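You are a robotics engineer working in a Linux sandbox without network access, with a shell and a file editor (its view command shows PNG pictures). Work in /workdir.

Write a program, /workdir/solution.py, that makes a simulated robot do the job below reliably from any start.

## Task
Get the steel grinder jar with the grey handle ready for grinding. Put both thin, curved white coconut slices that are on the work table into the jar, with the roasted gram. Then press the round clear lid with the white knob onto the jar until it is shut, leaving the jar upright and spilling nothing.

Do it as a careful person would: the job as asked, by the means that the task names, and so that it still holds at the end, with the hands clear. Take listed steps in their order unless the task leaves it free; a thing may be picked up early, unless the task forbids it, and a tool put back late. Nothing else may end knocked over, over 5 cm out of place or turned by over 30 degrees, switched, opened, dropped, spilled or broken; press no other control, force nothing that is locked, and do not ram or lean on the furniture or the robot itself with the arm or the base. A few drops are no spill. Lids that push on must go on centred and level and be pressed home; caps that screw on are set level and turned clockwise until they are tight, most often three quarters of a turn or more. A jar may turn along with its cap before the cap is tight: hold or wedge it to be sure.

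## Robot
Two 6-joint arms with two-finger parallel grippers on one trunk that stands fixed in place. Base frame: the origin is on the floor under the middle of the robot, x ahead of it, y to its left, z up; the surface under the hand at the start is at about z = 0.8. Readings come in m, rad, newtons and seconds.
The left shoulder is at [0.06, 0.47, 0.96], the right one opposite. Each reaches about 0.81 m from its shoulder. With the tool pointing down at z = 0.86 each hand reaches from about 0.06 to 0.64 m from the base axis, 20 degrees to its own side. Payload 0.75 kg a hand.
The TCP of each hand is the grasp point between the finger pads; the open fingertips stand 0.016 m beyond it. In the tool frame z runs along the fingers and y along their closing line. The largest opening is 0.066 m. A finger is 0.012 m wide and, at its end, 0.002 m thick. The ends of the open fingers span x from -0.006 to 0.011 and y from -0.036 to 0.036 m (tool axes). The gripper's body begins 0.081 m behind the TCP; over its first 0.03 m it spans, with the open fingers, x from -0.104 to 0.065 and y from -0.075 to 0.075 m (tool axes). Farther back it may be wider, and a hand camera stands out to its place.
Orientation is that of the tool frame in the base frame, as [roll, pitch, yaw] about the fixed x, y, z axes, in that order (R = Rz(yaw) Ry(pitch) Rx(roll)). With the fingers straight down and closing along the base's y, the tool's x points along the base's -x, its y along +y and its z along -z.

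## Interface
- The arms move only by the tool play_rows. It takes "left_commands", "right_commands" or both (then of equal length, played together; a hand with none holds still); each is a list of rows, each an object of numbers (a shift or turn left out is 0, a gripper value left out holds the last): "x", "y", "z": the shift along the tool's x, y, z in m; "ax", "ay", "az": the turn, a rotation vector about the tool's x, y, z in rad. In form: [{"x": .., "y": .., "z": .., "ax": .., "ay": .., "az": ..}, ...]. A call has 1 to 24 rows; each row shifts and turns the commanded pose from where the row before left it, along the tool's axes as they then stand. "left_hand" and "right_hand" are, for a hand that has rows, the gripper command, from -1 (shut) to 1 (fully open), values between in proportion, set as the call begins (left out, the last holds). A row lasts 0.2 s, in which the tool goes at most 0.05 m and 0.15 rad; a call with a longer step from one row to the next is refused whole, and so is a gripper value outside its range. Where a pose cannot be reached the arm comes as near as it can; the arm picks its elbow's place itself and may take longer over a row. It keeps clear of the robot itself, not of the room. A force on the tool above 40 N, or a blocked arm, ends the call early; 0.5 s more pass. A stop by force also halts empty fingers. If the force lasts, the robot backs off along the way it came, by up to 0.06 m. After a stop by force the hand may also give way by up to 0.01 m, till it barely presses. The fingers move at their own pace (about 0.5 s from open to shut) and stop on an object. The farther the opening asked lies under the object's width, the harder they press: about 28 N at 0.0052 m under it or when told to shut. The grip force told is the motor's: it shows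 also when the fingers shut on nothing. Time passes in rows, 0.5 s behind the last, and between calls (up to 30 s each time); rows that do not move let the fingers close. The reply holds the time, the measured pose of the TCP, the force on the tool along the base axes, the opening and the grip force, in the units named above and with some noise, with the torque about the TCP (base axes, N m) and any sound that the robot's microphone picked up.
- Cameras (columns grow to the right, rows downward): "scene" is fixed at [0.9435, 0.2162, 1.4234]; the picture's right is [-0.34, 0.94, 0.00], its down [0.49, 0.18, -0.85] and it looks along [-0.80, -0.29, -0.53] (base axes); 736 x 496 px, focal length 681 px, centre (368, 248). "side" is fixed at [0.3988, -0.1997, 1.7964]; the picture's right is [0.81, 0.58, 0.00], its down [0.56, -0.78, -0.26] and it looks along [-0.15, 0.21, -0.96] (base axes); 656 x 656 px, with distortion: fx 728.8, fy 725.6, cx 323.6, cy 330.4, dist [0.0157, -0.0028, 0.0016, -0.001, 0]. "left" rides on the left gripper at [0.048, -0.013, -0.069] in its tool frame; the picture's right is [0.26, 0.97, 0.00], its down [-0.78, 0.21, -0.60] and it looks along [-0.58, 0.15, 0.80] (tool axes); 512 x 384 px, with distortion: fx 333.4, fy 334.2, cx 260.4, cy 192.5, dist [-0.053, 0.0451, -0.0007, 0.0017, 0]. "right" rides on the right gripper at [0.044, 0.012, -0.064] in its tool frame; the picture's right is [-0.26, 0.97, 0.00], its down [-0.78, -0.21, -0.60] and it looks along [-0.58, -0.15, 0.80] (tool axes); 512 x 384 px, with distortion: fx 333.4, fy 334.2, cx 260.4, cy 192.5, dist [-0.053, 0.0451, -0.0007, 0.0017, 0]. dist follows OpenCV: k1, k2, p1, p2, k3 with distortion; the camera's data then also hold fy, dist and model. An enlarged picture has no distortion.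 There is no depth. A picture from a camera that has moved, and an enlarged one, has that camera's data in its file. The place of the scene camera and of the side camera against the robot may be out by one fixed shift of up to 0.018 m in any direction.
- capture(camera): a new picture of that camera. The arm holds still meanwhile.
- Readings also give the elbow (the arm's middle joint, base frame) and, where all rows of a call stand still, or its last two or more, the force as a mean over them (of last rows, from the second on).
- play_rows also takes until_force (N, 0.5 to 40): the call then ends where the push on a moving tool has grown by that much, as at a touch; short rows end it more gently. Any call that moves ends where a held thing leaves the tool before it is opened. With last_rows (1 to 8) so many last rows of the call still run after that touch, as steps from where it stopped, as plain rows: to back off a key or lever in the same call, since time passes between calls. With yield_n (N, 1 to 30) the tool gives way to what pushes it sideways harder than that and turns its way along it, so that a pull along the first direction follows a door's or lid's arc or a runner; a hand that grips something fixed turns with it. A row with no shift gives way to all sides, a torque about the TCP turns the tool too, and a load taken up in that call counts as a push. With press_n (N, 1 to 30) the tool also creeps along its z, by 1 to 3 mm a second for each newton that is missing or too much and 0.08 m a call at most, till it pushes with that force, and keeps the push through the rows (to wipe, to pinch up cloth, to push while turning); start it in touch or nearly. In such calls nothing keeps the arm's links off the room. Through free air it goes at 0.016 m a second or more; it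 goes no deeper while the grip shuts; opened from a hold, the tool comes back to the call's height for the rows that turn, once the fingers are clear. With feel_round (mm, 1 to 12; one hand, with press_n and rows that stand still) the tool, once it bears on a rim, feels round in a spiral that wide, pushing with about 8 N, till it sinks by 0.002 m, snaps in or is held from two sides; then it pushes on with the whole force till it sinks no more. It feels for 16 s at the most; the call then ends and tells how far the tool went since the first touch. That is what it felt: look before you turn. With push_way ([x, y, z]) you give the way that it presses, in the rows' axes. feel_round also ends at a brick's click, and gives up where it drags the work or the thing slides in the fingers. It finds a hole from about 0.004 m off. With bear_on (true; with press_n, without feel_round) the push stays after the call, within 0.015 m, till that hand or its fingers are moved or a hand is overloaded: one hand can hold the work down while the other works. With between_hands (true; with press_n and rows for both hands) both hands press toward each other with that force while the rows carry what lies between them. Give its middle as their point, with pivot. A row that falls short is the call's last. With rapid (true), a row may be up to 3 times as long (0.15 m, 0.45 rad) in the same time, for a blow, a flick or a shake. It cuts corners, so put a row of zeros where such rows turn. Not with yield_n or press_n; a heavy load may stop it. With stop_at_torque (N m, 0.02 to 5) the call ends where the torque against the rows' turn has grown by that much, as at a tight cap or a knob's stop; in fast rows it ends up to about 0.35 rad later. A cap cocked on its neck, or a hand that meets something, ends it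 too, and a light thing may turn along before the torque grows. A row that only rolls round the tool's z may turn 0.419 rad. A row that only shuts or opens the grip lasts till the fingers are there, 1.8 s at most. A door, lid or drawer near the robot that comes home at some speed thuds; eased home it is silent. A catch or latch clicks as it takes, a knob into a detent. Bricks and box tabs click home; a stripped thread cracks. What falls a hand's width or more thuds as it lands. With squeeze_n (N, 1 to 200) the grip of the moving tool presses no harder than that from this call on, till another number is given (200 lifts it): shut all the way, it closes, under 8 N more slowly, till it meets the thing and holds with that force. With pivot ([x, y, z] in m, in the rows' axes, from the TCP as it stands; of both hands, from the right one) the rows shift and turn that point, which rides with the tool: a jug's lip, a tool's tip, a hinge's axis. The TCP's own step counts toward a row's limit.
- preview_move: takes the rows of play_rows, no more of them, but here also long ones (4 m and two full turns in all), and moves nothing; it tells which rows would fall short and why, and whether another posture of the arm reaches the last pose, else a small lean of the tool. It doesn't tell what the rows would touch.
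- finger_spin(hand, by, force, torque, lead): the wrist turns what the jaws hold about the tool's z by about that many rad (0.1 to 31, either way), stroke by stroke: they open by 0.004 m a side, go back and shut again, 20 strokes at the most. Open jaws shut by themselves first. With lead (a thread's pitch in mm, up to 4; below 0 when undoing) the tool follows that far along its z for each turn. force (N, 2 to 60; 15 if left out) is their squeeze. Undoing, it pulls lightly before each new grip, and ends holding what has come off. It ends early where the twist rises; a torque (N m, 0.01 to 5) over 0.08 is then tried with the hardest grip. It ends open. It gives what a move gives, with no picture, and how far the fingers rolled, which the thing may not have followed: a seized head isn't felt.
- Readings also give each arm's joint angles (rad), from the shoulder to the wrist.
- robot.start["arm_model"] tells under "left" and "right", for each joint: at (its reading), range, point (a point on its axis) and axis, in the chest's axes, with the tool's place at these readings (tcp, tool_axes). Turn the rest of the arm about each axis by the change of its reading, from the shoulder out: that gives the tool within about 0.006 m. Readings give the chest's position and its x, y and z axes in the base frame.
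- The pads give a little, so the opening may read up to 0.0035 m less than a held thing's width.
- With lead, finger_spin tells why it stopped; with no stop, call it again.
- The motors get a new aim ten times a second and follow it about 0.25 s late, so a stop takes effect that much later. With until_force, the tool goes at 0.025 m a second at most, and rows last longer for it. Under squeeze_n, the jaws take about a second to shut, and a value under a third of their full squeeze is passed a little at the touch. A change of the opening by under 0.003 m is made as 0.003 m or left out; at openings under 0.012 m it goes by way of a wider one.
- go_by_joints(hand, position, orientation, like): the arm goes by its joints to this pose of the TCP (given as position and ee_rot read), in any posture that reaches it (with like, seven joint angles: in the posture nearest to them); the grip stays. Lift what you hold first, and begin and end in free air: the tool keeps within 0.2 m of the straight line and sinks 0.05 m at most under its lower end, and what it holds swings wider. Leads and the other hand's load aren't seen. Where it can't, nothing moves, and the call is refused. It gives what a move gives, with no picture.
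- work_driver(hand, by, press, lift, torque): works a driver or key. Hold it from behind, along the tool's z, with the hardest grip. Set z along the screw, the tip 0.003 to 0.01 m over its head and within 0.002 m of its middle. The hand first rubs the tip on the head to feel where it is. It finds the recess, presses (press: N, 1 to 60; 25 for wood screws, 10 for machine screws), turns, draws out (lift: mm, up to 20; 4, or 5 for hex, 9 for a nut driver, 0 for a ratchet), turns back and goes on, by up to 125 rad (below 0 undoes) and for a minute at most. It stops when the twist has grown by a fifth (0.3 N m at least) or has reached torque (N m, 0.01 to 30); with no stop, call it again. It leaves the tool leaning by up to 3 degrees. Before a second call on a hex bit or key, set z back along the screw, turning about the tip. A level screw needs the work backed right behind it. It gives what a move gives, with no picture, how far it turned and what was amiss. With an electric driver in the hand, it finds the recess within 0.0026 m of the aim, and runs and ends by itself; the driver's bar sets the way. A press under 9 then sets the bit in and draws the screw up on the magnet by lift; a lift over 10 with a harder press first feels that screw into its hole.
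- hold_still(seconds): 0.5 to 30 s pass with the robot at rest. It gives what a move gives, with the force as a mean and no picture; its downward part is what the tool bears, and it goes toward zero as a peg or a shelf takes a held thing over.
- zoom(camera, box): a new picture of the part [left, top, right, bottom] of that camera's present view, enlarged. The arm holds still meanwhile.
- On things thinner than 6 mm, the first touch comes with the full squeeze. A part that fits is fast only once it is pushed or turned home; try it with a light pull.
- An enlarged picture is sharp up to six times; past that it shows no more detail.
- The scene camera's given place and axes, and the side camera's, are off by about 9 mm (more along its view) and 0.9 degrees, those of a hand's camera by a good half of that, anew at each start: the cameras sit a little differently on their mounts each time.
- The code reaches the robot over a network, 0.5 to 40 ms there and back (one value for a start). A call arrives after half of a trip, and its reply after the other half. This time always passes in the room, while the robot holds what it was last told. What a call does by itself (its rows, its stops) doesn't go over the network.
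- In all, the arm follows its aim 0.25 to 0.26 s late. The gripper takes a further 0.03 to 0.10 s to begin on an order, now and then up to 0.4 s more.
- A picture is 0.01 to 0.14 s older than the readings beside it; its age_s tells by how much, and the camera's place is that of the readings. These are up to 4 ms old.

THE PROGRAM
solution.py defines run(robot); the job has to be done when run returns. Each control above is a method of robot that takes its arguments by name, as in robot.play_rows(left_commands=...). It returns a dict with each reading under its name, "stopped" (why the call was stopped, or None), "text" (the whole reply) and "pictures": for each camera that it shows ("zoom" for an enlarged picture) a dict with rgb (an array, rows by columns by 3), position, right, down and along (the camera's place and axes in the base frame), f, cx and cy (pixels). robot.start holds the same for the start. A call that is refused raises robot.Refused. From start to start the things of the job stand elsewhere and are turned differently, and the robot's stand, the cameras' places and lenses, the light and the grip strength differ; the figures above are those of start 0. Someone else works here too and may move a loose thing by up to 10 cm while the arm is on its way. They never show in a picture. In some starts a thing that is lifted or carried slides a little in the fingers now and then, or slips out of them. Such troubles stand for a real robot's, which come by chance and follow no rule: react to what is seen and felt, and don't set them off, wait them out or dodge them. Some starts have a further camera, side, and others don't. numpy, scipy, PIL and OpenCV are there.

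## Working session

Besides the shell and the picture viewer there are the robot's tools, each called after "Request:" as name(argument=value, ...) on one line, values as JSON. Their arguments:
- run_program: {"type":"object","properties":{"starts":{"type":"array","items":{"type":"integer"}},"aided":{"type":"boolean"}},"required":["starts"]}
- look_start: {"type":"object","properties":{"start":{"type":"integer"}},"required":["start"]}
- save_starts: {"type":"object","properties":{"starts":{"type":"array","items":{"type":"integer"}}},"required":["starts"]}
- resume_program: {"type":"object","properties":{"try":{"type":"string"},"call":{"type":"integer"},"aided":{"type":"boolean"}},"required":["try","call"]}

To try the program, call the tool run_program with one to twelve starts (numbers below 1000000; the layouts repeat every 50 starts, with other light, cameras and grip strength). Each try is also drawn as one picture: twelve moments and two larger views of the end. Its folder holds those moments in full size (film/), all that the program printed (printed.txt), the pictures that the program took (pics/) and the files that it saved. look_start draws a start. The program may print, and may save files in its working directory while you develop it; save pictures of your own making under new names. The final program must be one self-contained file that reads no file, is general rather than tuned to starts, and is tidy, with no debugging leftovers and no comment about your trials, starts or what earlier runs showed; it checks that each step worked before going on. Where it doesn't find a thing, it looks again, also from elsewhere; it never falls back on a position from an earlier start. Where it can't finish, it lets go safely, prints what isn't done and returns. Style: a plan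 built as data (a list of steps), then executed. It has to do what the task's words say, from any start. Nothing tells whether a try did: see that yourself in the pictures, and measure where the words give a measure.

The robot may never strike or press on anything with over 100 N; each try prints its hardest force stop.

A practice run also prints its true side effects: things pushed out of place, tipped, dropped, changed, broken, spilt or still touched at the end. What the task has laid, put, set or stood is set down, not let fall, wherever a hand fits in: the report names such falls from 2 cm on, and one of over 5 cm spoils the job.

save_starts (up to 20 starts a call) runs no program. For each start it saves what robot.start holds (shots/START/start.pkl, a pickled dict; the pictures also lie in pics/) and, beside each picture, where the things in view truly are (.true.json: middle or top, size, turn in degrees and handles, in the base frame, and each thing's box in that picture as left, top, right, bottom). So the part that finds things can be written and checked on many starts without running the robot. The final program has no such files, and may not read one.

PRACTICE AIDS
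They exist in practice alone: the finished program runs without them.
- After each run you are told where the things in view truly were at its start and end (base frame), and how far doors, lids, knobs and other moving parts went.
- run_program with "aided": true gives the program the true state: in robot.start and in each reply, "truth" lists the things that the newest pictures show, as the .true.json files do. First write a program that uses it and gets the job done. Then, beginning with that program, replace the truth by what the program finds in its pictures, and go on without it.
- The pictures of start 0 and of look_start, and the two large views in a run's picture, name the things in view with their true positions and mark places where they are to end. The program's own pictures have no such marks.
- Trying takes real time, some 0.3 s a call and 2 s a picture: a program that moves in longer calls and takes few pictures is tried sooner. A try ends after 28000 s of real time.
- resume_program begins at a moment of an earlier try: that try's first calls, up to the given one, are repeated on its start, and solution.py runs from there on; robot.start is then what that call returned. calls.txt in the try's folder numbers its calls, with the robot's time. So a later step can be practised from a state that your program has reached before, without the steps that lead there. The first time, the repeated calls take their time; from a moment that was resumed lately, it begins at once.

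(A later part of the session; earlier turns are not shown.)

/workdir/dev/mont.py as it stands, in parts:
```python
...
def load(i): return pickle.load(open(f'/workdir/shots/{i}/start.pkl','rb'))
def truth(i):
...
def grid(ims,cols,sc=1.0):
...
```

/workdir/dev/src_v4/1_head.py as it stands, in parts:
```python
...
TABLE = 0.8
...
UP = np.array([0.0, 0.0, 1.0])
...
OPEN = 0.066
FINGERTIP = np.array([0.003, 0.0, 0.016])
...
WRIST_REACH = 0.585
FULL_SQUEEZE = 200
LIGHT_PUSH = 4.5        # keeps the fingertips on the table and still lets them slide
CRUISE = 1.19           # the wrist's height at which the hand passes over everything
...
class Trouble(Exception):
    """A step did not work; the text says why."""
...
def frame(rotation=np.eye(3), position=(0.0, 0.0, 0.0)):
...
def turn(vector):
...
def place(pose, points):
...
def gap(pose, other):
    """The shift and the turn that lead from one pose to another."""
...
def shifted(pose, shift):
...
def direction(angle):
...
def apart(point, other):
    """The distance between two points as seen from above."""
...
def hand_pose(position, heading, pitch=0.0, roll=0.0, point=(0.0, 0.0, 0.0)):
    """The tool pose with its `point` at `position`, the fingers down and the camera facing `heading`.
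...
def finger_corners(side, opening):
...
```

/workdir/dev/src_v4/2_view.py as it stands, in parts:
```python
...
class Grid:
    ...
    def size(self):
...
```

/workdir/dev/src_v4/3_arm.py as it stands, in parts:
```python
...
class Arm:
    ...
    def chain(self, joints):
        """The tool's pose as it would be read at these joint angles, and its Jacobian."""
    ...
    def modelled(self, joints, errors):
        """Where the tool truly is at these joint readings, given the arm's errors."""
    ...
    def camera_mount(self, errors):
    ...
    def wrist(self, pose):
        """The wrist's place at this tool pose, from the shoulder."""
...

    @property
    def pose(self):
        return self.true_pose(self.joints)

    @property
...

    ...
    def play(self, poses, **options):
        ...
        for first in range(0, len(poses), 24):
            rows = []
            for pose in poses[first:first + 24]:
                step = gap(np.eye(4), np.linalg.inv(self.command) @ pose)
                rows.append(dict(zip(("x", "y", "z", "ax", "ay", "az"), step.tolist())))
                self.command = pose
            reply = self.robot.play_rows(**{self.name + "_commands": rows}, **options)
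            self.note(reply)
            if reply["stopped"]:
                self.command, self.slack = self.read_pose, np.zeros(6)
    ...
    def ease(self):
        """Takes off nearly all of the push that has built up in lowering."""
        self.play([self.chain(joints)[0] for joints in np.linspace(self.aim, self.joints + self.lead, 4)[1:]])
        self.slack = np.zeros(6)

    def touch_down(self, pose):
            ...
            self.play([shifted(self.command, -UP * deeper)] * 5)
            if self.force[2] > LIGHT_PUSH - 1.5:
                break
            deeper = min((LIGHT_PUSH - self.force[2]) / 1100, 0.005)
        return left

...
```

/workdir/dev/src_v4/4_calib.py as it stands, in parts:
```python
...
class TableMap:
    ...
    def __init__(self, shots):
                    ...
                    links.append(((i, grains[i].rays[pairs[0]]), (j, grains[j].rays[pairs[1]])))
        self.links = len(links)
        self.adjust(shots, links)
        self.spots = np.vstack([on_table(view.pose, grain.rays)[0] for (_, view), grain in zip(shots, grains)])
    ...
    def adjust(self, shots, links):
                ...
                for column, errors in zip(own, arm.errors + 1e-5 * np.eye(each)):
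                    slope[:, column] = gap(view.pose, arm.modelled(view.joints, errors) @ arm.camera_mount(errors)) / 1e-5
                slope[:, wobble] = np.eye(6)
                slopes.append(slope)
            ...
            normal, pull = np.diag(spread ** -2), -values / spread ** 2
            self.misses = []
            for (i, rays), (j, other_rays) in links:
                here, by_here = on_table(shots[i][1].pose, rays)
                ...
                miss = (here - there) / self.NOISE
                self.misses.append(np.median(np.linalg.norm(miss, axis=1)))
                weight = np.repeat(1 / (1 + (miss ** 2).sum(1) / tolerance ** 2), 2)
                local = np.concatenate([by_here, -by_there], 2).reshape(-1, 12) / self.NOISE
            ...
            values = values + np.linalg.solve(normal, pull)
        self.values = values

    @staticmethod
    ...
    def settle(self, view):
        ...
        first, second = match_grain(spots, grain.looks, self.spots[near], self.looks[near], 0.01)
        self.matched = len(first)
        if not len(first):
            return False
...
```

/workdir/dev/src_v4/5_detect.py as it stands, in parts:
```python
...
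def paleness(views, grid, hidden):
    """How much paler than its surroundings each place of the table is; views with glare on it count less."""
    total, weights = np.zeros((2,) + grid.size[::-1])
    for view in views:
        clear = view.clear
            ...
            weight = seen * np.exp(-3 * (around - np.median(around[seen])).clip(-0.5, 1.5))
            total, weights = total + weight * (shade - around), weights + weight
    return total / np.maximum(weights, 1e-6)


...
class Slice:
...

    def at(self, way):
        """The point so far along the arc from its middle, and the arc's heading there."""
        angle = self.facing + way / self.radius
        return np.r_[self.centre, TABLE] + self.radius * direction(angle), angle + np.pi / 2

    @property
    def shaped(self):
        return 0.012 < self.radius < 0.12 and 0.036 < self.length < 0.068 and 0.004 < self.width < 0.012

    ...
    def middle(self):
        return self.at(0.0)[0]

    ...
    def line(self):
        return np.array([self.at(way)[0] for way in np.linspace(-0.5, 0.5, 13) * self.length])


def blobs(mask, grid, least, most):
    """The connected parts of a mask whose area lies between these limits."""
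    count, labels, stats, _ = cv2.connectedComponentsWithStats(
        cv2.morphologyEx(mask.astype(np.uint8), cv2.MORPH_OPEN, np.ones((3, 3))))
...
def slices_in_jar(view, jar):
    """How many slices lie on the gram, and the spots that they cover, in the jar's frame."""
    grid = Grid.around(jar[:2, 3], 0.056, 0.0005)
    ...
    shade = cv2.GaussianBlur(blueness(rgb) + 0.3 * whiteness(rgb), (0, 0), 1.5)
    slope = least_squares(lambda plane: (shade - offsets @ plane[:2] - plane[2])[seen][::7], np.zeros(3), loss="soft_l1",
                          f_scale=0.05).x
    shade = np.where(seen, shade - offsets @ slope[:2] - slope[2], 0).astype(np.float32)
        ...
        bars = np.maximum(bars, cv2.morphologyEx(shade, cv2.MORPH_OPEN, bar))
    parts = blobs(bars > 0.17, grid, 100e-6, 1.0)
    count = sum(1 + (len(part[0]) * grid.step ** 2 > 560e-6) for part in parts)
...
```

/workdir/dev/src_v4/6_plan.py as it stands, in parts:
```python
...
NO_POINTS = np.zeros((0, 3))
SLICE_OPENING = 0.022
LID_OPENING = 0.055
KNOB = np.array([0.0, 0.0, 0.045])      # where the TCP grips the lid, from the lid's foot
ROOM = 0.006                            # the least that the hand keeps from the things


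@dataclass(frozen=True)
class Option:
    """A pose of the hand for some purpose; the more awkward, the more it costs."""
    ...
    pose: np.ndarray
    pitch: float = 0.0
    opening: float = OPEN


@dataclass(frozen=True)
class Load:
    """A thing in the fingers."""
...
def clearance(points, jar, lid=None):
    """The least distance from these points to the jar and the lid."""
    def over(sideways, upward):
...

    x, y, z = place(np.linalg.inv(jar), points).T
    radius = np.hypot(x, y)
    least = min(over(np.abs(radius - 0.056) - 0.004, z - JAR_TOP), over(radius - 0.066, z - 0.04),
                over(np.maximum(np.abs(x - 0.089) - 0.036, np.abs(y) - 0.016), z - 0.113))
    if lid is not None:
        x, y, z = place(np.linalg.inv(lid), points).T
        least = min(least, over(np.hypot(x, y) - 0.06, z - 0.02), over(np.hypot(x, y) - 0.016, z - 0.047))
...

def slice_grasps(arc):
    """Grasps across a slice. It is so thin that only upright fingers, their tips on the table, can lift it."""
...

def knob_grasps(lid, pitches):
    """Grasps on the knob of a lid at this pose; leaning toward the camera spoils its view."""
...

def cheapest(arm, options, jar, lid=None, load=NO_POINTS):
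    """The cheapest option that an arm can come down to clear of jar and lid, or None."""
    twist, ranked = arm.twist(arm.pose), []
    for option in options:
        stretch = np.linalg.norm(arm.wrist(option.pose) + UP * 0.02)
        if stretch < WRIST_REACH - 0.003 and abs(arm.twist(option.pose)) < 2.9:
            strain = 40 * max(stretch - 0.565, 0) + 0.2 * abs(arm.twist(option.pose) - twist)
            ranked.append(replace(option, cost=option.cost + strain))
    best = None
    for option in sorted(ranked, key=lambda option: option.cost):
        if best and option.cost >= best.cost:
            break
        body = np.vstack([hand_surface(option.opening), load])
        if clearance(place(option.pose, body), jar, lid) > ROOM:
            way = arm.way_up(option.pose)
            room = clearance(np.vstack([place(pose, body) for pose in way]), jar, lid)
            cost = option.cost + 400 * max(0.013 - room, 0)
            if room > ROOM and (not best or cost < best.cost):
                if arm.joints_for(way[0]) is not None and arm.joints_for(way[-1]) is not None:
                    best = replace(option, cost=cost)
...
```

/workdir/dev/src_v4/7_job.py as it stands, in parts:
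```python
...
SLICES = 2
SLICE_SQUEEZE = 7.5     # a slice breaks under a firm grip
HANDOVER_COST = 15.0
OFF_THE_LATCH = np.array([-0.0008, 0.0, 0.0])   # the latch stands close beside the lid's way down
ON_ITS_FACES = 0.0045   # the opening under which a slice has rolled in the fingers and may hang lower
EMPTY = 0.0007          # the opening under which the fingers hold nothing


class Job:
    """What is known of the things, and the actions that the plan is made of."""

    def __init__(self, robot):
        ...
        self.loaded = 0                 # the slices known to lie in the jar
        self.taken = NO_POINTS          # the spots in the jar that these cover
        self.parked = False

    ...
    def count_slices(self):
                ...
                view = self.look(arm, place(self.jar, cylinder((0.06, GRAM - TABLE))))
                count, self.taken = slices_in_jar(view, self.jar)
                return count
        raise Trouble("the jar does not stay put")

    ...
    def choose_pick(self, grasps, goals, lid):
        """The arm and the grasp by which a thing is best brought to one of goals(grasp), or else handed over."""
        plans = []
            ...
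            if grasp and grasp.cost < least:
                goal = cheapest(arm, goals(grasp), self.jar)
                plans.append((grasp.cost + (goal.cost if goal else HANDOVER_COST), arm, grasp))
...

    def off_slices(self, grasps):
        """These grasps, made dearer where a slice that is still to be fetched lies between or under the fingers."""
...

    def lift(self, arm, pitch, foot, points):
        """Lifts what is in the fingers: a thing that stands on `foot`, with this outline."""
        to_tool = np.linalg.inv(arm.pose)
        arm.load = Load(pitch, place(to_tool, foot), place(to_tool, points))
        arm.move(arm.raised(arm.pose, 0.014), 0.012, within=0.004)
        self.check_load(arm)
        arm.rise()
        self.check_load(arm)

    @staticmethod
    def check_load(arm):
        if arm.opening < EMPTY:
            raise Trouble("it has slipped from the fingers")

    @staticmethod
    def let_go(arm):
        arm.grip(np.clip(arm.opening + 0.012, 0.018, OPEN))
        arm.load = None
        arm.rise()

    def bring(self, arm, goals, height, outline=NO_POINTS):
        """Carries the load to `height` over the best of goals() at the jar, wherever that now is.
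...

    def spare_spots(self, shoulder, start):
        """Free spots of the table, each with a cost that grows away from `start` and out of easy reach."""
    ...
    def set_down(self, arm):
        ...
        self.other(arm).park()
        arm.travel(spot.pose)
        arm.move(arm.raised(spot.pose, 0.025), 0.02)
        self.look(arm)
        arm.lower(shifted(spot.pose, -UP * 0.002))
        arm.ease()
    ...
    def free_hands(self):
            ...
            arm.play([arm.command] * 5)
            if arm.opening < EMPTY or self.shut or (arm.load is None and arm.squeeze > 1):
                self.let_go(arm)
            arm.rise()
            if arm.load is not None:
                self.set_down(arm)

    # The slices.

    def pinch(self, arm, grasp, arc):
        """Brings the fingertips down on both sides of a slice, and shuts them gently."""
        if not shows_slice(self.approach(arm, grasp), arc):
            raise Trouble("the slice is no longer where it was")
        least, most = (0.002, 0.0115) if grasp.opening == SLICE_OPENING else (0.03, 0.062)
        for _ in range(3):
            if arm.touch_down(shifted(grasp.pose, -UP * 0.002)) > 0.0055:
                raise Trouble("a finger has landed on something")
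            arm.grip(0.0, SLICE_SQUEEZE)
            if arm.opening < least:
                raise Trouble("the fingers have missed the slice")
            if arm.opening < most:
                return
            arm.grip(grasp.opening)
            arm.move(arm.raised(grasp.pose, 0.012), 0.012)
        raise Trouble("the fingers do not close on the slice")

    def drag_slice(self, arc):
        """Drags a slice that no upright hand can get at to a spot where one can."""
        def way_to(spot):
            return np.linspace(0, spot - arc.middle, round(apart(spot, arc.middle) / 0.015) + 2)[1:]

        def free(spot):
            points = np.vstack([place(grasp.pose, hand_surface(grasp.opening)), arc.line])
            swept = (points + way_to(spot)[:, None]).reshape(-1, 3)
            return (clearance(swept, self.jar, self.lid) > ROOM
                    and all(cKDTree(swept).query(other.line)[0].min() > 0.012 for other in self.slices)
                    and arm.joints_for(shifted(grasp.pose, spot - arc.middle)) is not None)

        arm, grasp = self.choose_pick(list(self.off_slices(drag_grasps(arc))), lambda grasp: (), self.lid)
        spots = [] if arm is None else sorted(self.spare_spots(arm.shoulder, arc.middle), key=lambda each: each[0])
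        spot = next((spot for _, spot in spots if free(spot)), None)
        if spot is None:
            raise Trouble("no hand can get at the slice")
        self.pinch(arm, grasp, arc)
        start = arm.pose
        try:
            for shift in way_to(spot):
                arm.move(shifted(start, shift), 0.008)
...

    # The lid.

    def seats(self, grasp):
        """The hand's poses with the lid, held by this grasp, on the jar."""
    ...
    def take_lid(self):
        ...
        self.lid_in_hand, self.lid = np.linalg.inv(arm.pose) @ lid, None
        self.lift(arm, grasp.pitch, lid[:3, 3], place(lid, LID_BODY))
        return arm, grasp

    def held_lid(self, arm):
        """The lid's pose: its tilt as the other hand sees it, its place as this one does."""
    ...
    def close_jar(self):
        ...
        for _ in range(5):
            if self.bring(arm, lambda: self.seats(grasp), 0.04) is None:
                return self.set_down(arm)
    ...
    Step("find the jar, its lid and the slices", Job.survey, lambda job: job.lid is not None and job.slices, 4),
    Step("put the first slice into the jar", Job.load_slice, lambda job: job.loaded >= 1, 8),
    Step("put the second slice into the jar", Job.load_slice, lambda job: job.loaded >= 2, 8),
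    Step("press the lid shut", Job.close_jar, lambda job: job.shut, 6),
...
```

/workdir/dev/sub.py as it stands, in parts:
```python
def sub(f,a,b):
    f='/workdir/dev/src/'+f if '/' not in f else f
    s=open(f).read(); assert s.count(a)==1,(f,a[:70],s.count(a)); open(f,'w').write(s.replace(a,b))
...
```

```bash
cd /workdir; cat dev/sub.py; cat > /tmp/ed.py <<'E'
import sys; sys.path.insert(0,'dev')
from sub import sub, between
H,A,C,D,P,J=('dev/src/'+n for n in ('1_head.py','3_arm.py','4_calib.py','5_detect.py','6_plan.py','7_job.py'))

# arm
sub(A,'''            rows = []
            for pose in poses[first:first + 24]:
                step = gap(np.eye(4), np.linalg.inv(self.command) @ pose)
                rows.append(dict(zip(("x", "y", "z", "ax", "ay", "az"), step.tolist())))
                self.command = pose
            reply = self.robot.play_rows(**{self.name + "_commands": rows}, **options)
            self.note(reply)
''','''            way = [self.command] + poses[first:first + 24]
            steps = [gap(np.eye(4), np.linalg.inv(start) @ end) for start, end in zip(way, way[1:])]
            rows = [dict(zip(("x", "y", "z", "ax", "ay", "az"), step.tolist())) for step in steps]
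            reply = self.robot.play_rows(**{self.name + "_commands": rows}, **options)
            self.command = way[-1]
            self.note(reply)
''')
sub(A,'''        self.play([self.chain(joints)[0] for joints in np.linspace(self.aim, self.joints + self.lead, 4)[1:]])
''','''        start, end = self.aim, self.joints + self.lead
        count = 4 + int(np.abs(end - start).sum() / 0.07)
        self.play([self.chain(joints)[0] for joints in np.linspace(start, end, count)[1:]])
''')
sub(A,'''            if self.force[2] > LIGHT_PUSH - 1.5:
                break
            deeper = min((LIGHT_PUSH - self.force[2]) / 1100, 0.005)
''','''            if abs(self.force[2] - LIGHT_PUSH) < 2:
                break
            deeper = np.clip((LIGHT_PUSH - self.force[2]) / 1100, -0.003, 0.005)
''')
sub(H,'LIGHT_PUSH = 4.5 ','LIGHT_PUSH = 5.0 ')

# calibration
sub(C,"        self.links = len(links)\n","")
sub(C,"            self.misses = []\n","")
sub(C,"                self.misses.append(np.median(np.linalg.norm(miss, axis=1)))\n","")
sub(C,"        self.values = values\n","")
sub(C,"        self.matched = len(first)\n","")
sub(C,"""                    slope[:, column] = gap(view.pose, arm.modelled(view.joints, errors) @ arm.camera_mount(errors)) / 1e-5
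""","""                    camera = arm.modelled(view.joints, errors) @ arm.camera_mount(errors)
                    slope[:, column] = gap(view.pose, camera) / 1e-5
""")

# detection
sub(D,'''    """How much paler than its surroundings each place of the table is; views with glare on it count less."""
    total, weights = np.zeros((2,) + grid.size[::-1])
''','''    """How much paler than its surroundings each place of the table is, where two views or more show it.

    Views with glare on a place count less.
    """
    total, weights, count = np.zeros((3,) + grid.size[::-1])
''')
sub(D,'''            total, weights = total + weight * (shade - around), weights + weight
    return total / np.maximum(weights, 1e-6)
''','''            total, weights, count = total + weight * (shade - around), weights + weight, count + seen
    return (count > 1) * total / np.maximum(weights, 1e-6)
''')
sub(D,"0.012 < self.radius < 0.12 and 0.036 < self.length < 0.068","0.012 < self.radius < 0.1 and 0.036 < self.length < 0.064")
between(D,'''    def at(self, way):''','''    @property
    def shaped''','''    def at(self, way):
        """The point so far along the arc from its middle."""
        return np.r_[self.centre, TABLE] + self.radius * direction(self.facing + way / self.radius)

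''')
sub(D,"self.at(0.0)[0]","self.at(0.0)")
sub(D,"self.at(way)[0] for","self.at(way) for")
sub(D,'''"""How many slices lie on the gram, and the spots that they cover, in the jar's frame."""''','''"""How many slices lie on the gram."""''')
sub(D,'''    slope = least_squares(lambda plane: (shade - offsets @ plane[:2] - plane[2])[seen][::7], np.zeros(3), loss="soft_l1",
                          f_scale=0.05).x''','''    slope = least_squares(lambda plane: (shade - offsets @ plane[:2] - plane[2])[seen][::7], np.zeros(3),
                          loss="soft_l1", f_scale=0.05).x''')
s=open(D).read(); i=s.index("    parts = blobs(bars > 0.17")
open(D,'w').write(s[:i]+'''    return sum(1 + (len(part[0]) * grid.step ** 2 > 560e-6) for part in blobs(bars > 0.17, grid, 100e-6, 1.0))
''')
E
python3 /tmp/ed.py; git -C /workdir status 2>/dev/null | head -2; diff -r dev/src dev/src_v4 | head -120
```

```text
def sub(f,a,b):
    f='/workdir/dev/src/'+f if '/' not in f else f
    s=open(f).read(); assert s.count(a)==1,(f,a[:70],s.count(a)); open(f,'w').write(s.replace(a,b))
def between(f,a,b,new):
    f='/workdir/dev/src/'+f if '/' not in f else f
    s=open(f).read(); i=s.index(a); j=s.index(b,i); open(f,'w').write(s[:i]+new+s[j:])
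diff -r dev/src/1_head.py dev/src_v4/1_head.py
39c39
< LIGHT_PUSH = 5.0        # keeps the fingertips on the table and still lets them slide
---
> LIGHT_PUSH = 4.5        # keeps the fingertips on the table and still lets them slide
diff -r dev/src/3_arm.py dev/src_v4/3_arm.py
129,131c129,133
<             way = [self.command] + poses[first:first + 24]
<             steps = [gap(np.eye(4), np.linalg.inv(start) @ end) for start, end in zip(way, way[1:])]
<             rows = [dict(zip(("x", "y", "z", "ax", "ay", "az"), step.tolist())) for step in steps]
---
>             rows = []
>             for pose in poses[first:first + 24]:
>                 step = gap(np.eye(4), np.linalg.inv(self.command) @ pose)
>                 rows.append(dict(zip(("x", "y", "z", "ax", "ay", "az"), step.tolist())))
>                 self.command = pose
133d134
<             self.command = way[-1]
189,191c190
<         start, end = self.aim, self.joints + self.lead
<         count = 4 + int(np.abs(end - start).sum() / 0.07)
<         self.play([self.chain(joints)[0] for joints in np.linspace(start, end, count)[1:]])
---
>         self.play([self.chain(joints)[0] for joints in np.linspace(self.aim, self.joints + self.lead, 4)[1:]])
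201c200
<             if abs(self.force[2] - LIGHT_PUSH) < 2:
---
>             if self.force[2] > LIGHT_PUSH - 1.5:
203c202
<             deeper = np.clip((LIGHT_PUSH - self.force[2]) / 1100, -0.003, 0.005)
---
>             deeper = min((LIGHT_PUSH - self.force[2]) / 1100, 0.005)
diff -r dev/src/4_calib.py dev/src_v4/4_calib.py
92a93
>         self.links = len(links)
113,114c114
<                     camera = arm.modelled(view.joints, errors) @ arm.camera_mount(errors)
<                     slope[:, column] = gap(view.pose, camera) / 1e-5
---
>                     slope[:, column] = gap(view.pose, arm.modelled(view.joints, errors) @ arm.camera_mount(errors)) / 1e-5
120a121
>             self.misses = []
124a126
>                 self.misses.append(np.median(np.linalg.norm(miss, axis=1)))
130a133
>         self.values = values
144a148
>         self.matched = len(first)
diff -r dev/src/5_detect.py dev/src_v4/5_detect.py
141,145c141,142
<     """How much paler than its surroundings each place of the table is, where two views or more show it.
< 
<     Views with glare on a place count less.
<     """
<     total, weights, count = np.zeros((3,) + grid.size[::-1])
---
>     """How much paler than its surroundings each place of the table is; views with glare on it count less."""
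>     total, weights = np.zeros((2,) + grid.size[::-1])
157,158c154,155
<             total, weights, count = total + weight * (shade - around), weights + weight, count + seen
<     return (count > 1) * total / np.maximum(weights, 1e-6)
---
>             total, weights = total + weight * (shade - around), weights + weight
>     return total / np.maximum(weights, 1e-6)
190,191c187,189
<         """The point so far along the arc from its middle."""
<         return np.r_[self.centre, TABLE] + self.radius * direction(self.facing + way / self.radius)
---
>         """The point so far along the arc from its middle, and the arc's heading there."""
>         angle = self.facing + way / self.radius
>         return np.r_[self.centre, TABLE] + self.radius * direction(angle), angle + np.pi / 2
195c193
<         return 0.012 < self.radius < 0.1 and 0.036 < self.length < 0.064 and 0.004 < self.width < 0.012
---
>         return 0.012 < self.radius < 0.12 and 0.036 < self.length < 0.068 and 0.004 < self.width < 0.012
199c197
<         return self.at(0.0)
---
>         return self.at(0.0)[0]
203c201
<         return np.array([self.at(way) for way in np.linspace(-0.5, 0.5, 13) * self.length])
---
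>         return np.array([self.at(way)[0] for way in np.linspace(-0.5, 0.5, 13) * self.length])
272c270
<     """How many slices lie on the gram."""
---
>     """How many slices lie on the gram, and the spots that they cover, in the jar's frame."""
279,280c277,278
<     slope = least_squares(lambda plane: (shade - offsets @ plane[:2] - plane[2])[seen][::7], np.zeros(3),
<                           loss="soft_l1", f_scale=0.05).x
---
>     slope = least_squares(lambda plane: (shade - offsets @ plane[:2] - plane[2])[seen][::7], np.zeros(3), loss="soft_l1",
>                           f_scale=0.05).x
287c285,288
<     return sum(1 + (len(part[0]) * grid.step ** 2 > 560e-6) for part in blobs(bars > 0.17, grid, 100e-6, 1.0))
---
>     parts = blobs(bars > 0.17, grid, 100e-6, 1.0)
>     count = sum(1 + (len(part[0]) * grid.step ** 2 > 560e-6) for part in parts)
>     spots = np.vstack([np.zeros((0, 2))] + [grid.xy(np.transpose(part[::-1])[::10]) for part in parts])
>     return count, place(np.linalg.inv(jar), np.c_[spots, np.full(len(spots), GRAM)])
```

```bash
cd /workdir; cat > /tmp/ed.py <<'E'
import sys; sys.path.insert(0,'dev')
from sub import sub, between
H,A,C,D,P,J=('dev/src/'+n for n in ('1_head.py','3_arm.py','4_calib.py','5_detect.py','6_plan.py','7_job.py'))

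sub(P,"SLICE_OPENING = 0.022\n","PUSH_OPENING = 0.012\n")
sub(P,'''ROOM = 0.006                            # the least that the hand keeps from the things
''','''ROOM = 0.006                            # the least that the hand keeps from the things
TRUNK = (0.152, 0.93)                   # the x of the front of the robot's body, and the z of its top
CLIMB = 0.145                           # how far from the jar's middle a slice is raised to the rim
GATE = 0.07                             # and where it begins to cross it
''')
sub(P,'''    opening: float = OPEN


''','''    opening: float = OPEN
    way: tuple = ()         # further poses that the hand has to pass


''')
sub(P,'''    pitch: float
    foot:''','''    pitch: float
    width: float
    foot:''')
sub(P,'''    """The least distance from these points to the jar and the lid."""''','''    """The least distance from these points to the jar, the lid and the robot's body."""''')
sub(P,'''    x, y, z = place(np.linalg.inv(jar), points).T
    radius = np.hypot(x, y)
    least = min(over(np.abs(radius - 0.056) - 0.004, z - JAR_TOP), over(radius - 0.066, z - 0.04),
                over(np.maximum(np.abs(x - 0.089) - 0.036, np.abs(y) - 0.016), z - 0.113))
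''','''    x, y, z = place(np.linalg.inv(jar), points).T
    radius = np.hypot(x, y)
    least = min(over(np.abs(radius - 0.056) - 0.004, z - JAR_TOP), over(radius - 0.066, z - 0.04),
                over(np.maximum(np.abs(x - 0.089) - 0.036, np.abs(y) - 0.016), z - 0.113),
                over(points[:, 0] - TRUNK[0], points[:, 2] - TRUNK[1]))
''')
between(P,"def slice_grasps(arc):","def knob_grasps",'''def on_the_table(spot, heading, pitch):
    """The hand's pose with its fingertips round a spot of the table, and their lower edge on it."""
    return hand_pose(spot + UP * 0.005 * abs(np.sin(pitch)), heading, pitch, point=FINGERTIP)


def slice_grasps(arc):
    """Grasps on both ends of a slice. It is so thin that only nearly upright fingers can lift it."""
    spot = (arc.line[0] + arc.line[-1]) / 2 + 0.003 * direction(arc.facing)
    for (pitch, cost), flip in product(zip(PITCHES[:3], (0, 8, 2)), (np.pi, 0.0)):
        yield Option(cost + 0.5 * (flip == 0), on_the_table(spot, arc.facing + flip, pitch), pitch)


def slice_pushes(arc, shift, cost):
    """Strokes of the fingertips along the table that push a slice by about `shift`."""
    ahead, angle, middle = shift / np.linalg.norm(shift), np.arctan2(shift[1], shift[0]), arc.line.mean(0)
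    behind = ahead * (((arc.line - middle) @ ahead).min() - 0.016)
    for heading, pitch in product(angle + HEADINGS[::2], PITCHES):
        pose = on_the_table(middle + behind, heading, pitch)
        askew = abs(np.sin(heading - angle)) + np.sin(arc.facing - angle) ** 2
        way = tuple(shifted(pose, share * (shift + 0.01 * ahead)) for share in np.linspace(0, 1, 9)[1:])
        yield Option(cost + 2 * abs(pitch) + 1.5 * askew, pose, pitch, PUSH_OPENING, way)


def over_the_rim(jar, pose, load, distance):
    """The pose shifted so that a slice is just over the rim's height, its back outward, so far from the middle."""
    points, tip = place(pose, np.vstack([load.points, hand_surface(OPEN)[:4]])), place(pose, FINGERTIP)
    outward = (place(pose, load.points[len(load.points) // 2]) - tip) * [1, 1, 0]
    shift = (jar[:3, 3] - tip) * [1, 1, 0] + distance * outward / np.linalg.norm(outward)
    return shifted(pose, shift + UP * (TABLE + JAR_TOP + ROOM - 0.001 - points[:, 2].min()))


def slice_drops(jar, load):
    """Poses that hold a slice just over the gram and the spindle, the fingers in the middle of the jar's mouth."""
    for heading, pitch, roll in product(HEADINGS, PITCHES, np.radians([0, -10, 10, -20, 20])):
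        pose = hand_pose(jar[:3, 3] + UP * JAR_TOP, heading, pitch, roll, FINGERTIP - UP * 0.033)
        way = tuple(shifted(over_the_rim(jar, pose, load, distance), UP * 0.002) for distance in (CLIMB, GATE))
        down = SPINDLE + 0.004 - place(pose, load.points)[:, 2].min()
        for height in (0.0, 0.003, 0.006, 0.01):
            cost = 4 * abs(pitch) + 5 * abs(roll) + 350 * height
            yield Option(cost, shifted(pose, UP * (down + height)), pitch, round(load.width + 0.006, 3), way)


def way_in(jar, drop, load):
    """Poses that lead a slice over the jar's rim and under it again as soon as may be, lest it fall far."""
    body = np.vstack([hand_surface(round(load.width, 3)), load.points])
    for distance in np.arange(0.035, 0.0, -0.003):
        inside = over_the_rim(jar, drop, load, distance)
        dipped = shifted(inside, -UP * 0.009)
        if clearance(place(dipped, body), jar) > ROOM / 2:
            break
    return [inside, dipped, shifted(drop, UP * 0.01)]


''')
between(P,"def cheapest(",'''            way = arm.way_up''','''def cheapest(arm, options, jar, lid=None, load=NO_POINTS):
    """The cheapest option that an arm can come down to clear of jar and lid, or None."""
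    twist, ranked = arm.twist(arm.pose), []
    for option in options:
        poses = option.pose, *option.way[:1], *option.way[-1:]
        stretch = max(np.linalg.norm(arm.wrist(pose) + UP * 0.02) for pose in poses)
        if stretch < WRIST_REACH - 0.003 and all(abs(arm.twist(pose)) < 2.9 for pose in poses):
            strain = 40 * max(stretch - 0.565, 0) + 0.2 * abs(arm.twist(option.pose) - twist)
            ranked.append(replace(option, cost=option.cost + strain))
    best = None
    for option in sorted(ranked, key=lambda option: option.cost):
        if best and option.cost >= best.cost:
            break
        body = np.vstack([hand_surface(option.opening), load])
        if all(clearance(place(pose, body), jar, lid) > ROOM for pose in (option.pose, *option.way)):
''')
sub(P,"if arm.joints_for(way[0]) is not None and arm.joints_for(way[-1]) is not None:","if all(arm.joints_for(pose) is not None for pose in (way[0], way[-1], *option.way)):")

# job
between(J,"SLICE_SQUEEZE =","HANDOVER_COST",'''SLICE_SQUEEZE = 7.5     # a slice breaks under a firm grip
SLICE_SPAN = (0.036, 0.054)     # the openings at which the fingers hold a slice by its ends
''')
between(J,"ON_ITS_FACES =","\n\nclass Job",'''EMPTY = 0.0007          # the opening under which the fingers hold nothing
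''')
sub(J,"        self.taken = NO_POINTS          # the spots in the jar that these cover\n","")
sub(J,'''                count, self.taken = slices_in_jar(view, self.jar)
                return count
''','''                return slices_in_jar(view, self.jar)
''')
between(J,"    def off_slices(","    def bring(",'''    def lift(self, arm, pitch, foot, points):
        """Lifts what is in the fingers: a thing that stands on `foot`, with this outline."""
        to_tool = np.linalg.inv(arm.pose)
        arm.load = Load(pitch, arm.opening, place(to_tool, foot), place(to_tool, points))
        arm.move(arm.raised(arm.pose, 0.014), 0.012, within=0.004)
        self.check_load(arm)

    @staticmethod
    def check_load(arm):
        if arm.opening < arm.load.width - 0.006:
            raise Trouble("it has slipped in the fingers")

    @staticmethod
    def let_go(arm, wider=0.012):
        arm.grip(np.clip(arm.opening + wider, 0.018, OPEN))
        arm.load = None
        arm.rise()

''')
between(J,"    def bring(","    def spare_spots(",'''    def carry(self, arm, pose):
        """Brings the load to a pose, close over the table if the way is free, and else just over the jar's height."""
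        way = np.linspace(arm.pose[:3, 3], pose[:3, 3], 20) * [1, 1, 0] + UP * (TABLE + 0.05)
        if clearance(way, self.jar, self.lid) > 0.05 + np.abs(arm.load.points[:, :2]).max():
            height = TABLE + 0.035
        else:
            height = TABLE + JAR_TOP + 0.022
        for end in (arm.pose, pose):
            arm.move(arm.raised(end, height - place(end, arm.load.points)[:, 2].min()), 0.02)
        arm.move(pose, 0.02)
        self.check_load(arm)

''')
sub(J,'''        arm.travel(spot.pose)
        arm.move(arm.raised(spot.pose, 0.025), 0.02)
        self.look(arm)
''','''        self.carry(arm, arm.raised(spot.pose, 0.025))
        self.look(arm)
''')
sub(J,'''            if arm.opening < EMPTY or self.shut or (arm.load is None and arm.squeeze > 1):
                self.let_go(arm)
            arm.rise()
            if arm.load is not None:
                self.set_down(arm)
''','''            if arm.load is not None and arm.opening > EMPTY and arm.squeeze > 1.5 and not self.shut:
                arm.rise()
                self.set_down(arm)
            elif arm.load is not None or arm.squeeze > 1.5:
                self.let_go(arm)
            arm.rise()
''')
between(J,"    # The slices.","    # The lid.",'''    # The slices.

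    def awkward(self, spot, arm):
        """How hard it would be for an arm to get a slice from this spot of the table."""
        spot = np.r_[spot[:2], TABLE]
        room = min([clearance(spot[None], self.jar, self.lid)] + [apart(spot, arc.middle) for arc in self.slices])
        return 100 * np.maximum([0.08 - room, apart(spot, arm.shoulder) - 0.54,
                                 2 * (self.table.near_edge + 0.09 - spot[0])], 0).sum()

    def drops(self, arm, start, load):
        """The poses for laying a slice on the gram, dearer where it would be hard to get back if it fell on the way."""
        risks = {}
        for drop in slice_drops(self.jar, load):
            climb, gate = (place(pose, FINGERTIP) for pose in drop.way)
            if (key := tuple(np.round(climb[:2] / 0.015))) not in risks:
                spots = np.vstack([np.linspace(start, climb, 5), np.linspace(climb, gate, 3)])
                risks[key] = 10 * apart(start, climb) + 0.25 * sum(self.awkward(spot, arm) for spot in spots)
            yield replace(drop, cost=drop.cost + risks[key])

    def come_to_slice(self, arm, option, arc):
        if not shows_slice(self.approach(arm, option), arc):
            raise Trouble("the slice is no longer where it was")

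    @staticmethod
    def land(arm, pose):
        if arm.touch_down(shifted(pose, -UP * 0.002)) > 0.0055:
            raise Trouble("a finger has landed on something")

    def pinch(self, arm, grasp):
        """Brings the fingertips down at both ends of a slice, and shuts them gently."""
        for _ in range(4):
            self.land(arm, grasp.pose)
            if abs((np.linalg.inv(grasp.pose) @ arm.pose)[0, 3]) < 0.0028:
                arm.grip(SLICE_SPAN[0] - 0.006, SLICE_SQUEEZE)
                if arm.opening < SLICE_SPAN[0]:
                    raise Trouble("the fingers have missed the slice")
                if arm.opening < SLICE_SPAN[1]:
                    return
                arm.grip(grasp.opening)
            arm.move(arm.raised(grasp.pose, 0.012), 0.012)
        raise Trouble("the fingers do not close on the slice")

    def push_slice(self, arc):
        """Pushes a slice that no upright hand can get at toward where one can."""
        def pushes(arm):
            room = min(clearance(arc.line, self.jar, self.lid), ROOM)
            for shift in np.vstack([length * direction(HEADINGS) for length in (0.04, 0.07, 0.1)]):
                gain = self.awkward(arc.middle, arm) - self.awkward(arc.middle + shift, arm)
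                swept = np.linspace(arc.line, arc.line + shift, 8).reshape(-1, 3)
                if gain > 0.5 and clearance(swept, self.jar, self.lid) > room - 0.002:
                    yield from slice_pushes(arc, shift, 10 * np.linalg.norm(shift) - gain)

        choices = [(cheapest(arm, pushes(arm), self.jar, self.lid), arm) for arm in self.arms]
        choices = [(push.cost + self.awkward(arc.middle, arm), push, arm) for push, arm in choices if push]
        if not choices:
            raise Trouble("no hand can get at the slice")
        _, push, arm = min(choices, key=lambda choice: choice[0])
        self.come_to_slice(arm, push, arc)
        self.land(arm, push.pose)
        skim = UP * ((arm.pose - push.pose)[2, 3] + 0.001)
        arm.move(shifted(push.pose, skim), 0.008, within=0.0008)
        for pose in push.way:
            arm.move(shifted(pose, skim), 0.008)
        arm.rise()

    def lay_slice(self, arm, drop):
        """Takes a slice from beside the jar over its rim, and lets it go over the gram."""
        gate = over_the_rim(self.jar, drop.pose, arm.load, GATE)
        arm.move(gate, 0.015, within=0.0015)
        arm.move(over_the_rim(self.jar, drop.pose, arm.load, 0.052), 0.012)
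        self.check_load(arm)
        self.released += 1
        for pose in way_in(self.jar, drop.pose, arm.load):
            arm.move(pose, 0.012)
        if arm.lower(drop.pose, 0.005) > 0.015:
            raise Trouble("the hand does not get down to the gram")
        self.let_go(arm, drop.opening - arm.opening)

    def load_slice(self):
        """Brings one slice from the table onto the gram, or else to where it is easier to get at."""
        def drops(arm, grasp):
            outline = place(np.linalg.inv(grasp.pose), arc.outline)
            return self.drops(arm, arc.middle, Load(grasp.pitch, np.ptp(outline[:, 1]), FINGERTIP, outline))

        if not self.slices:
            raise Trouble("no slice is in sight on the table")
        arc = self.slices.pop(0)
        arm, grasp = self.choose_pick(list(slice_grasps(arc)), drops, self.lid)
        if arm is None:
            return self.push_slice(arc)
        self.come_to_slice(arm, grasp, arc)
        self.pinch(arm, grasp)
        self.lift(arm, grasp.pitch, arc.middle, arc.outline)
        for _ in range(3):
            drop = cheapest(arm, self.drops(arm, arm.pose[:3, 3], arm.load), self.jar, self.lid, arm.load.points)
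            if drop is None:
                return self.set_down(arm)
            self.post_watcher(arm, arm.pose[:3, 3], drop.way[0][:3, 3])
            self.carry(arm, drop.way[0])
            before = self.jar
            if self.check_jar(arm):
                self.lay_slice(arm, replace(drop, pose=shifted(drop.pose, (self.jar - before)[:3, 3])))
                self.loaded = min(self.count_slices(), self.released)
                return
        raise Trouble("the jar does not stay put")

''')
sub(J,"goal = cheapest(arm, goals(grasp), self.jar)","goal = cheapest(arm, goals(arm, grasp), self.jar)")
sub(J,"one of goals(grasp), or else handed over.","one of goals(arm, grasp), or handed over.")
sub(J,'''    def seats(self, grasp):''','''    def seats(self, arm, grasp):''')
sub(J,'''    def held_lid(self, arm):''','''    def bring_lid(self, arm, grasp):
        """Carries the lid to a little over the jar, wherever that now is; tells whether the arm reaches there."""
        for _ in range(3):
            seat = cheapest(arm, self.seats(arm, grasp), self.jar)
            if seat is None:
                return False
            self.post_watcher(arm)
            arm.travel(seat.pose)
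            arm.move(arm.raised(seat.pose, 0.04), 0.02)
            self.check_load(arm)
            if self.check_jar(arm):
                return True
        raise Trouble("the jar does not stay put")

    def held_lid(self, arm):''')
sub(J,"if self.bring(arm, lambda: self.seats(grasp), 0.04) is None:","if not self.bring_lid(arm, grasp):")
sub(J,'''place(lid, LID_BODY))
        return arm, grasp''','''place(lid, LID_BODY))
        arm.rise()
        return arm, grasp''')
sub(J,"job.loaded >= 1, 8)","job.loaded >= 1, 14)"); sub(J,"job.loaded >= 2, 8)","job.loaded >= 2, 14)")
sub(D,'''

def blobs(''','''
    @property
    def outline(self):
        """Points along its outer edge."""
        return self.line + (self.line - np.r_[self.centre, TABLE]) * 0.004 / self.radius


def blobs(''')
E
python3 /tmp/ed.py; dev/build.sh; grep -n "on_the_table\|def on_table" solution.py
```

```text
487:def on_table(camera, rays):
946:def on_the_table(spot, heading, pitch):
955:        yield Option(cost + 0.5 * (flip == 0), on_the_table(spot, arc.facing + flip, pitch), pitch)
963:        pose = on_the_table(middle + behind, heading, pitch)
```

```bash
cd /workdir; cat > /tmp/ed.py <<'E'
import sys; sys.path.insert(0,'dev')
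from sub import sub, between
H,A,C,D,P,J=('dev/src/'+n for n in ('1_head.py','3_arm.py','4_calib.py','5_detect.py','6_plan.py','7_job.py'))
s=open(P).read().replace('on_the_table','fingertips_at'); open(P,'w').write(s)
sub(P,'''    for (pitch, cost), flip in product(zip(PITCHES[:3], (0, 8, 2)), (np.pi, 0.0)):
        yield Option(cost + 0.5 * (flip == 0), fingertips_at(spot, arc.facing + flip, pitch), pitch)
''','''    for pitch, flip in product(np.radians([0, 10]), (np.pi, 0.0)):
        yield Option(12 * pitch + 0.5 * (flip == 0), fingertips_at(spot, arc.facing + flip, pitch), pitch)
''')
between(P,'''    points, tip = place(pose, np.vstack([load''',"\n\ndef slice_drops",'''    tips = [finger_corners(side, load.width)[:4] for side in (-1, 1)]
    lowest = place(pose, np.vstack([load.points] + tips))[:, 2].min()
    outward = pose[:3, 0] * [1, 1, 0] * np.sign(np.mean(load.points[:, 0]) - load.points[0, 0])
    shift = (jar[:3, 3] - place(pose, FINGERTIP)) * [1, 1, 0] + distance * outward / np.linalg.norm(outward)
    return shifted(pose, shift + UP * (TABLE + JAR_TOP + 0.005 - lowest))
''')
sub(P,"heading, pitch, roll, FINGERTIP - UP * 0.033)","heading, pitch, roll, (-0.001, 0.0, -0.017))")
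sub(J,"Load(grasp.pitch, np.ptp(outline[:, 1]), FINGERTIP, outline)","Load(grasp.pitch, 0.05, FINGERTIP, outline)")
sub(J,'''        to_tool = np.linalg.inv(arm.pose)
        arm.load = Load(pitch, arm.opening, place(to_tool, foot), place(to_tool, points))
''','''        to_tool = np.linalg.inv(arm.pose)
        across = place(to_tool, points)[:, 1]
        to_tool = shifted(to_tool, (0.0, -(across.min() + across.max()) / 2, 0.0))      # the fingers centre it
        arm.load = Load(pitch, arm.opening, place(to_tool, foot), place(to_tool, points))
''')
sub(J,'''                arm.rise()
                self.set_down(arm)''','''                self.set_down(arm)''')
sub(J,"height = TABLE + JAR_TOP + 0.022","height = TABLE + JAR_TOP + 0.025")
E
python3 /tmp/ed.py; cat > /tmp/t2.py <<'E'
exec(open('dev/vl.py').read())
from mont import load
import time,types
from multiprocessing import Pool
class R: pass
def mkjob(i):
    r=R(); r.start=load(i); job=Job(r); T=truth(i)
    g=lambda n:[t for t in T if t['name']==n]
    if not (g('jar spindle') and g('grinder jar') and g('grinder jar lid')): return None,None
    c=np.array(g('jar spindle')[0]['centre']); h=np.array(g('grinder jar')[0]['handles'][0])
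    job.jar=frame(turn(UP*np.arctan2(*(h-c)[1::-1])),[*c[:2],TABLE]); job.lid=frame(position=[*g('grinder jar lid')[0]['centre'][:2],TABLE])
    job.table=types.SimpleNamespace(near_edge=0.215 if job.lid[0,3]<0.415 else 0.265)
    return job,g
def mkarc(c,f,tight):
    R0,L,sag=(0.0185,0.047,0.007) if tight else (0.039,0.056,0.005)
    m=np.array(c[:2])+sag*direction(f)[:2]
    return Slice(m-R0*direction(f)[:2],R0,f,L,0.008,0.7)
class Stop(Exception): pass
def plan(job,arc):
    def drops(arm, grasp):
        outline = place(np.linalg.inv(grasp.pose), arc.outline)
        return job.drops(arm, arc.middle, Load(grasp.pitch, 0.05, FINGERTIP, outline))
    arm,gr=job.choose_pick(list(slice_grasps(arc)),drops,job.lid)
    if arm is None:
        def stop(arm,push,arc): raise Stop(arm,push)
        job.come_to_slice=stop
        try: job.push_slice(arc)
        except Stop as e: return 'push',e.args[0],e.args[1],None
        except Trouble: return 'none',None,None,None
    outline = place(np.linalg.inv(gr.pose), arc.outline); ld=Load(gr.pitch,0.042 if arc.radius<0.03 else 0.05,FINGERTIP,outline)
    d=cheapest(arm,job.drops(arm,arc.middle,ld),job.jar,job.lid,outline)
    return 'pick',arm,gr,(d,ld)
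def say(job,arc,res):
    k,arm,gr,x=res
    if k=='none': return 'NONE'
    if k=='push': return 'PUSH %s p%d %s'%(arm.name[0],round(np.degrees(gr.pitch)),((gr.way[-1]-gr.pose)[:2,3]*1e3).round())
    d,ld=x
    if d is None: return '%s HANDOVER'%arm.name[0]
    w=way_in(job.jar,d.pose,ld); top=place(d.way[0],FINGERTIP)-job.jar[:3,3]
    way = np.linspace(gr.pose[:3, 3], d.way[0][:3, 3], 20) * [1, 1, 0] + UP * (TABLE + 0.05)
    return '%s p%d->p%d r%d h%.0f in%.0f az%d d%.0f %s c%.0f'%(arm.name[0],np.degrees(gr.pitch),round(np.degrees(d.pitch)),round(np.degrees(np.arcsin(d.pose[2,1]))),1e3*(place(d.pose,ld.points)[:,2].mean()-GRAM),
       1e3*apart(place(w[0],FINGERTIP),job.jar[:3,3]),np.degrees(np.arctan2(top[1],top[0])),1e3*apart(arc.middle,top+job.jar[:3,3]),'low' if clearance(way,job.jar,job.lid)>0.05+np.abs(ld.points[:,:2]).max() else 'HIGH',d.cost)
def work(i):
    job,g=mkjob(i)
    if job is None: return '%d missing'%i
    out=[]; t0=time.time()
    for t in g('coconut slice'):
        arc=mkarc(t['centre'],np.radians(t['yaw'])+np.pi/2,t['size'][0]<0.047)
        out.append(say(job,arc,plan(job,arc)))
    return '%d jar %s e%.3f | '%(i,job.jar[:2,3].round(2),job.table.near_edge)+' | '.join(out)+' %.0fs'%(time.time()-t0)
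if __name__=='__main__':
    cv2.setNumThreads(1)
    with Pool(2) as p:
        for l in p.imap(work,range(30)): print(l,flush=True)
E
OMP_NUM_THREADS=1 python3 /tmp/t2.py
```

```text
0 jar [0.32 0.03] e0.215 | r p0->p10 r0 h20 in35 az-45 d138 low c11 | r p0->p10 r0 h14 in35 az-74 d82 low c9 2s
1 jar [0.36 0.09] e0.215 | r HANDOVER | r p0->p-30 r0 h26 in35 az-105 d51 low c13 1s
2 jar [0.36 0.  ] e0.215 | r p0->p0 r10 h28 in32 az-59 d29 low c10 | PUSH r p-20 [ 35. -35.] 2s
3 jar [0.32 0.04] e0.265 | r p0->p0 r10 h28 in32 az-59 d43 low c11 | r p0->p0 r-10 h23 in32 az-60 d71 low c9 2s
4 jar [0.27 0.01] e0.215 | PUSH r p-30 [-21. -77.] | r p0->p0 r0 h13 in32 az-45 d129 low c11 2s
5 jar [0.36 0.1 ] e0.265 | r HANDOVER | r p0->p-30 r0 h26 in35 az-90 d134 low c15 2s
6 jar [0.36 0.05] e0.265 | r p0->p-20 r0 h24 in32 az-105 d126 low c20 | r p10->p-20 r0 h19 in35 az-90 d76 low c17 2s
7 missing
8 jar [ 0.33 -0.01] e0.265 | r p0->p0 r0 h23 in29 az-45 d4 HIGH c9 | r p0->p0 r0 h16 in32 az-45 d94 low c8 2s
9 jar [0.38 0.09] e0.265 | r p0->p30 r0 h25 in35 az-105 d152 low c17 | r p0->p30 r0 h22 in35 az-105 d154 low c14 2s
10 jar [0.31 0.05] e0.215 | r p10->p0 r-10 h29 in32 az-60 d147 HIGH c12 | r p10->p-10 r0 h15 in35 az-90 d58 low c8 2s
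11 jar [0.28 0.04] e0.215 | r p0->p0 r0 h19 in32 az-45 d133 HIGH c10 | r p10->p0 r0 h14 in35 az-45 d48 low c7 2s
12 jar [0.44 0.07] e0.215 | r p0->p30 r0 h25 in35 az-120 d143 low c15 | r HANDOVER 2s
13 jar [0.32 0.03] e0.215 | r p0->p0 r-10 h28 in32 az-75 d96 HIGH c11 | r p0->p10 r0 h14 in32 az-45 d28 low c8 2s
14 jar [ 0.43 -0.02] e0.215 | r p10->p-10 r0 h24 in29 az-105 d74 HIGH c12 | r p0->p10 r0 h14 in35 az-150 d125 low c9 2s
15 missing
16 jar [0.28 0.05] e0.215 | PUSH r p-20 [ -28. -106.] | r p0->p10 r0 h14 in32 az-45 d193 HIGH c14 2s
17 jar [0.29 0.05] e0.215 | PUSH r p30 [-57. -57.] | r p0->p10 r0 h17 in32 az-45 d147 low c10 2s
18 jar [0.33 0.05] e0.215 | r p0->p0 r10 h28 in32 az-59 d156 low c12 | r p0->p10 r0 h17 in35 az-90 d49 low c8 2s
19 jar [0.36 0.1 ] e0.215 | r HANDOVER | r HANDOVER 2s
20 jar [0.39 0.03] e0.215 | r p10->p-20 r0 h25 in35 az-90 d155 low c13 | r p0->p20 r0 h18 in35 az-90 d158 low c11 2s
21 jar [0.41 0.11] e0.215 | r HANDOVER | r HANDOVER 2s
22 jar [0.34 0.06] e0.215 | r p0->p20 r0 h24 in35 az-105 d170 low c13 | PUSH r p10 [ 43. -25.] 2s
23 jar [0.27 0.09] e0.215 | l p0->p0 r10 h28 in32 az0 d16 HIGH c11 | l p0->p0 r0 h16 in32 az-14 d54 low c10 2s
24 jar [ 0.3  -0.04] e0.215 | r p0->p0 r0 h19 in32 az-45 d94 low c9 | PUSH r p20 [ 57. -57.] 2s
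25 jar [0.38 0.09] e0.215 | r HANDOVER | NONE 2s
26 jar [0.31 0.1 ] e0.215 | r HANDOVER | r p0->p-30 r0 h26 in35 az-90 d137 low c13 1s
27 jar [ 0.46 -0.01] e0.215 | r p0->p20 r0 h24 in26 az-135 d132 HIGH c13 | r p0->p20 r0 h21 in32 az-135 d166 low c12 2s
28 jar [0.29 0.06] e0.215 | r p0->p0 r-10 h28 in32 az-60 d17 HIGH c10 | PUSH r p-30 [ 43. -25.] 2s
29 jar [0.31 0.1 ] e0.215 | r p10->p20 r0 h24 in32 az-105 d111 HIGH c20 | l p10->p-10 r0 h19 in35 az-90 d62 low c19 2s
```

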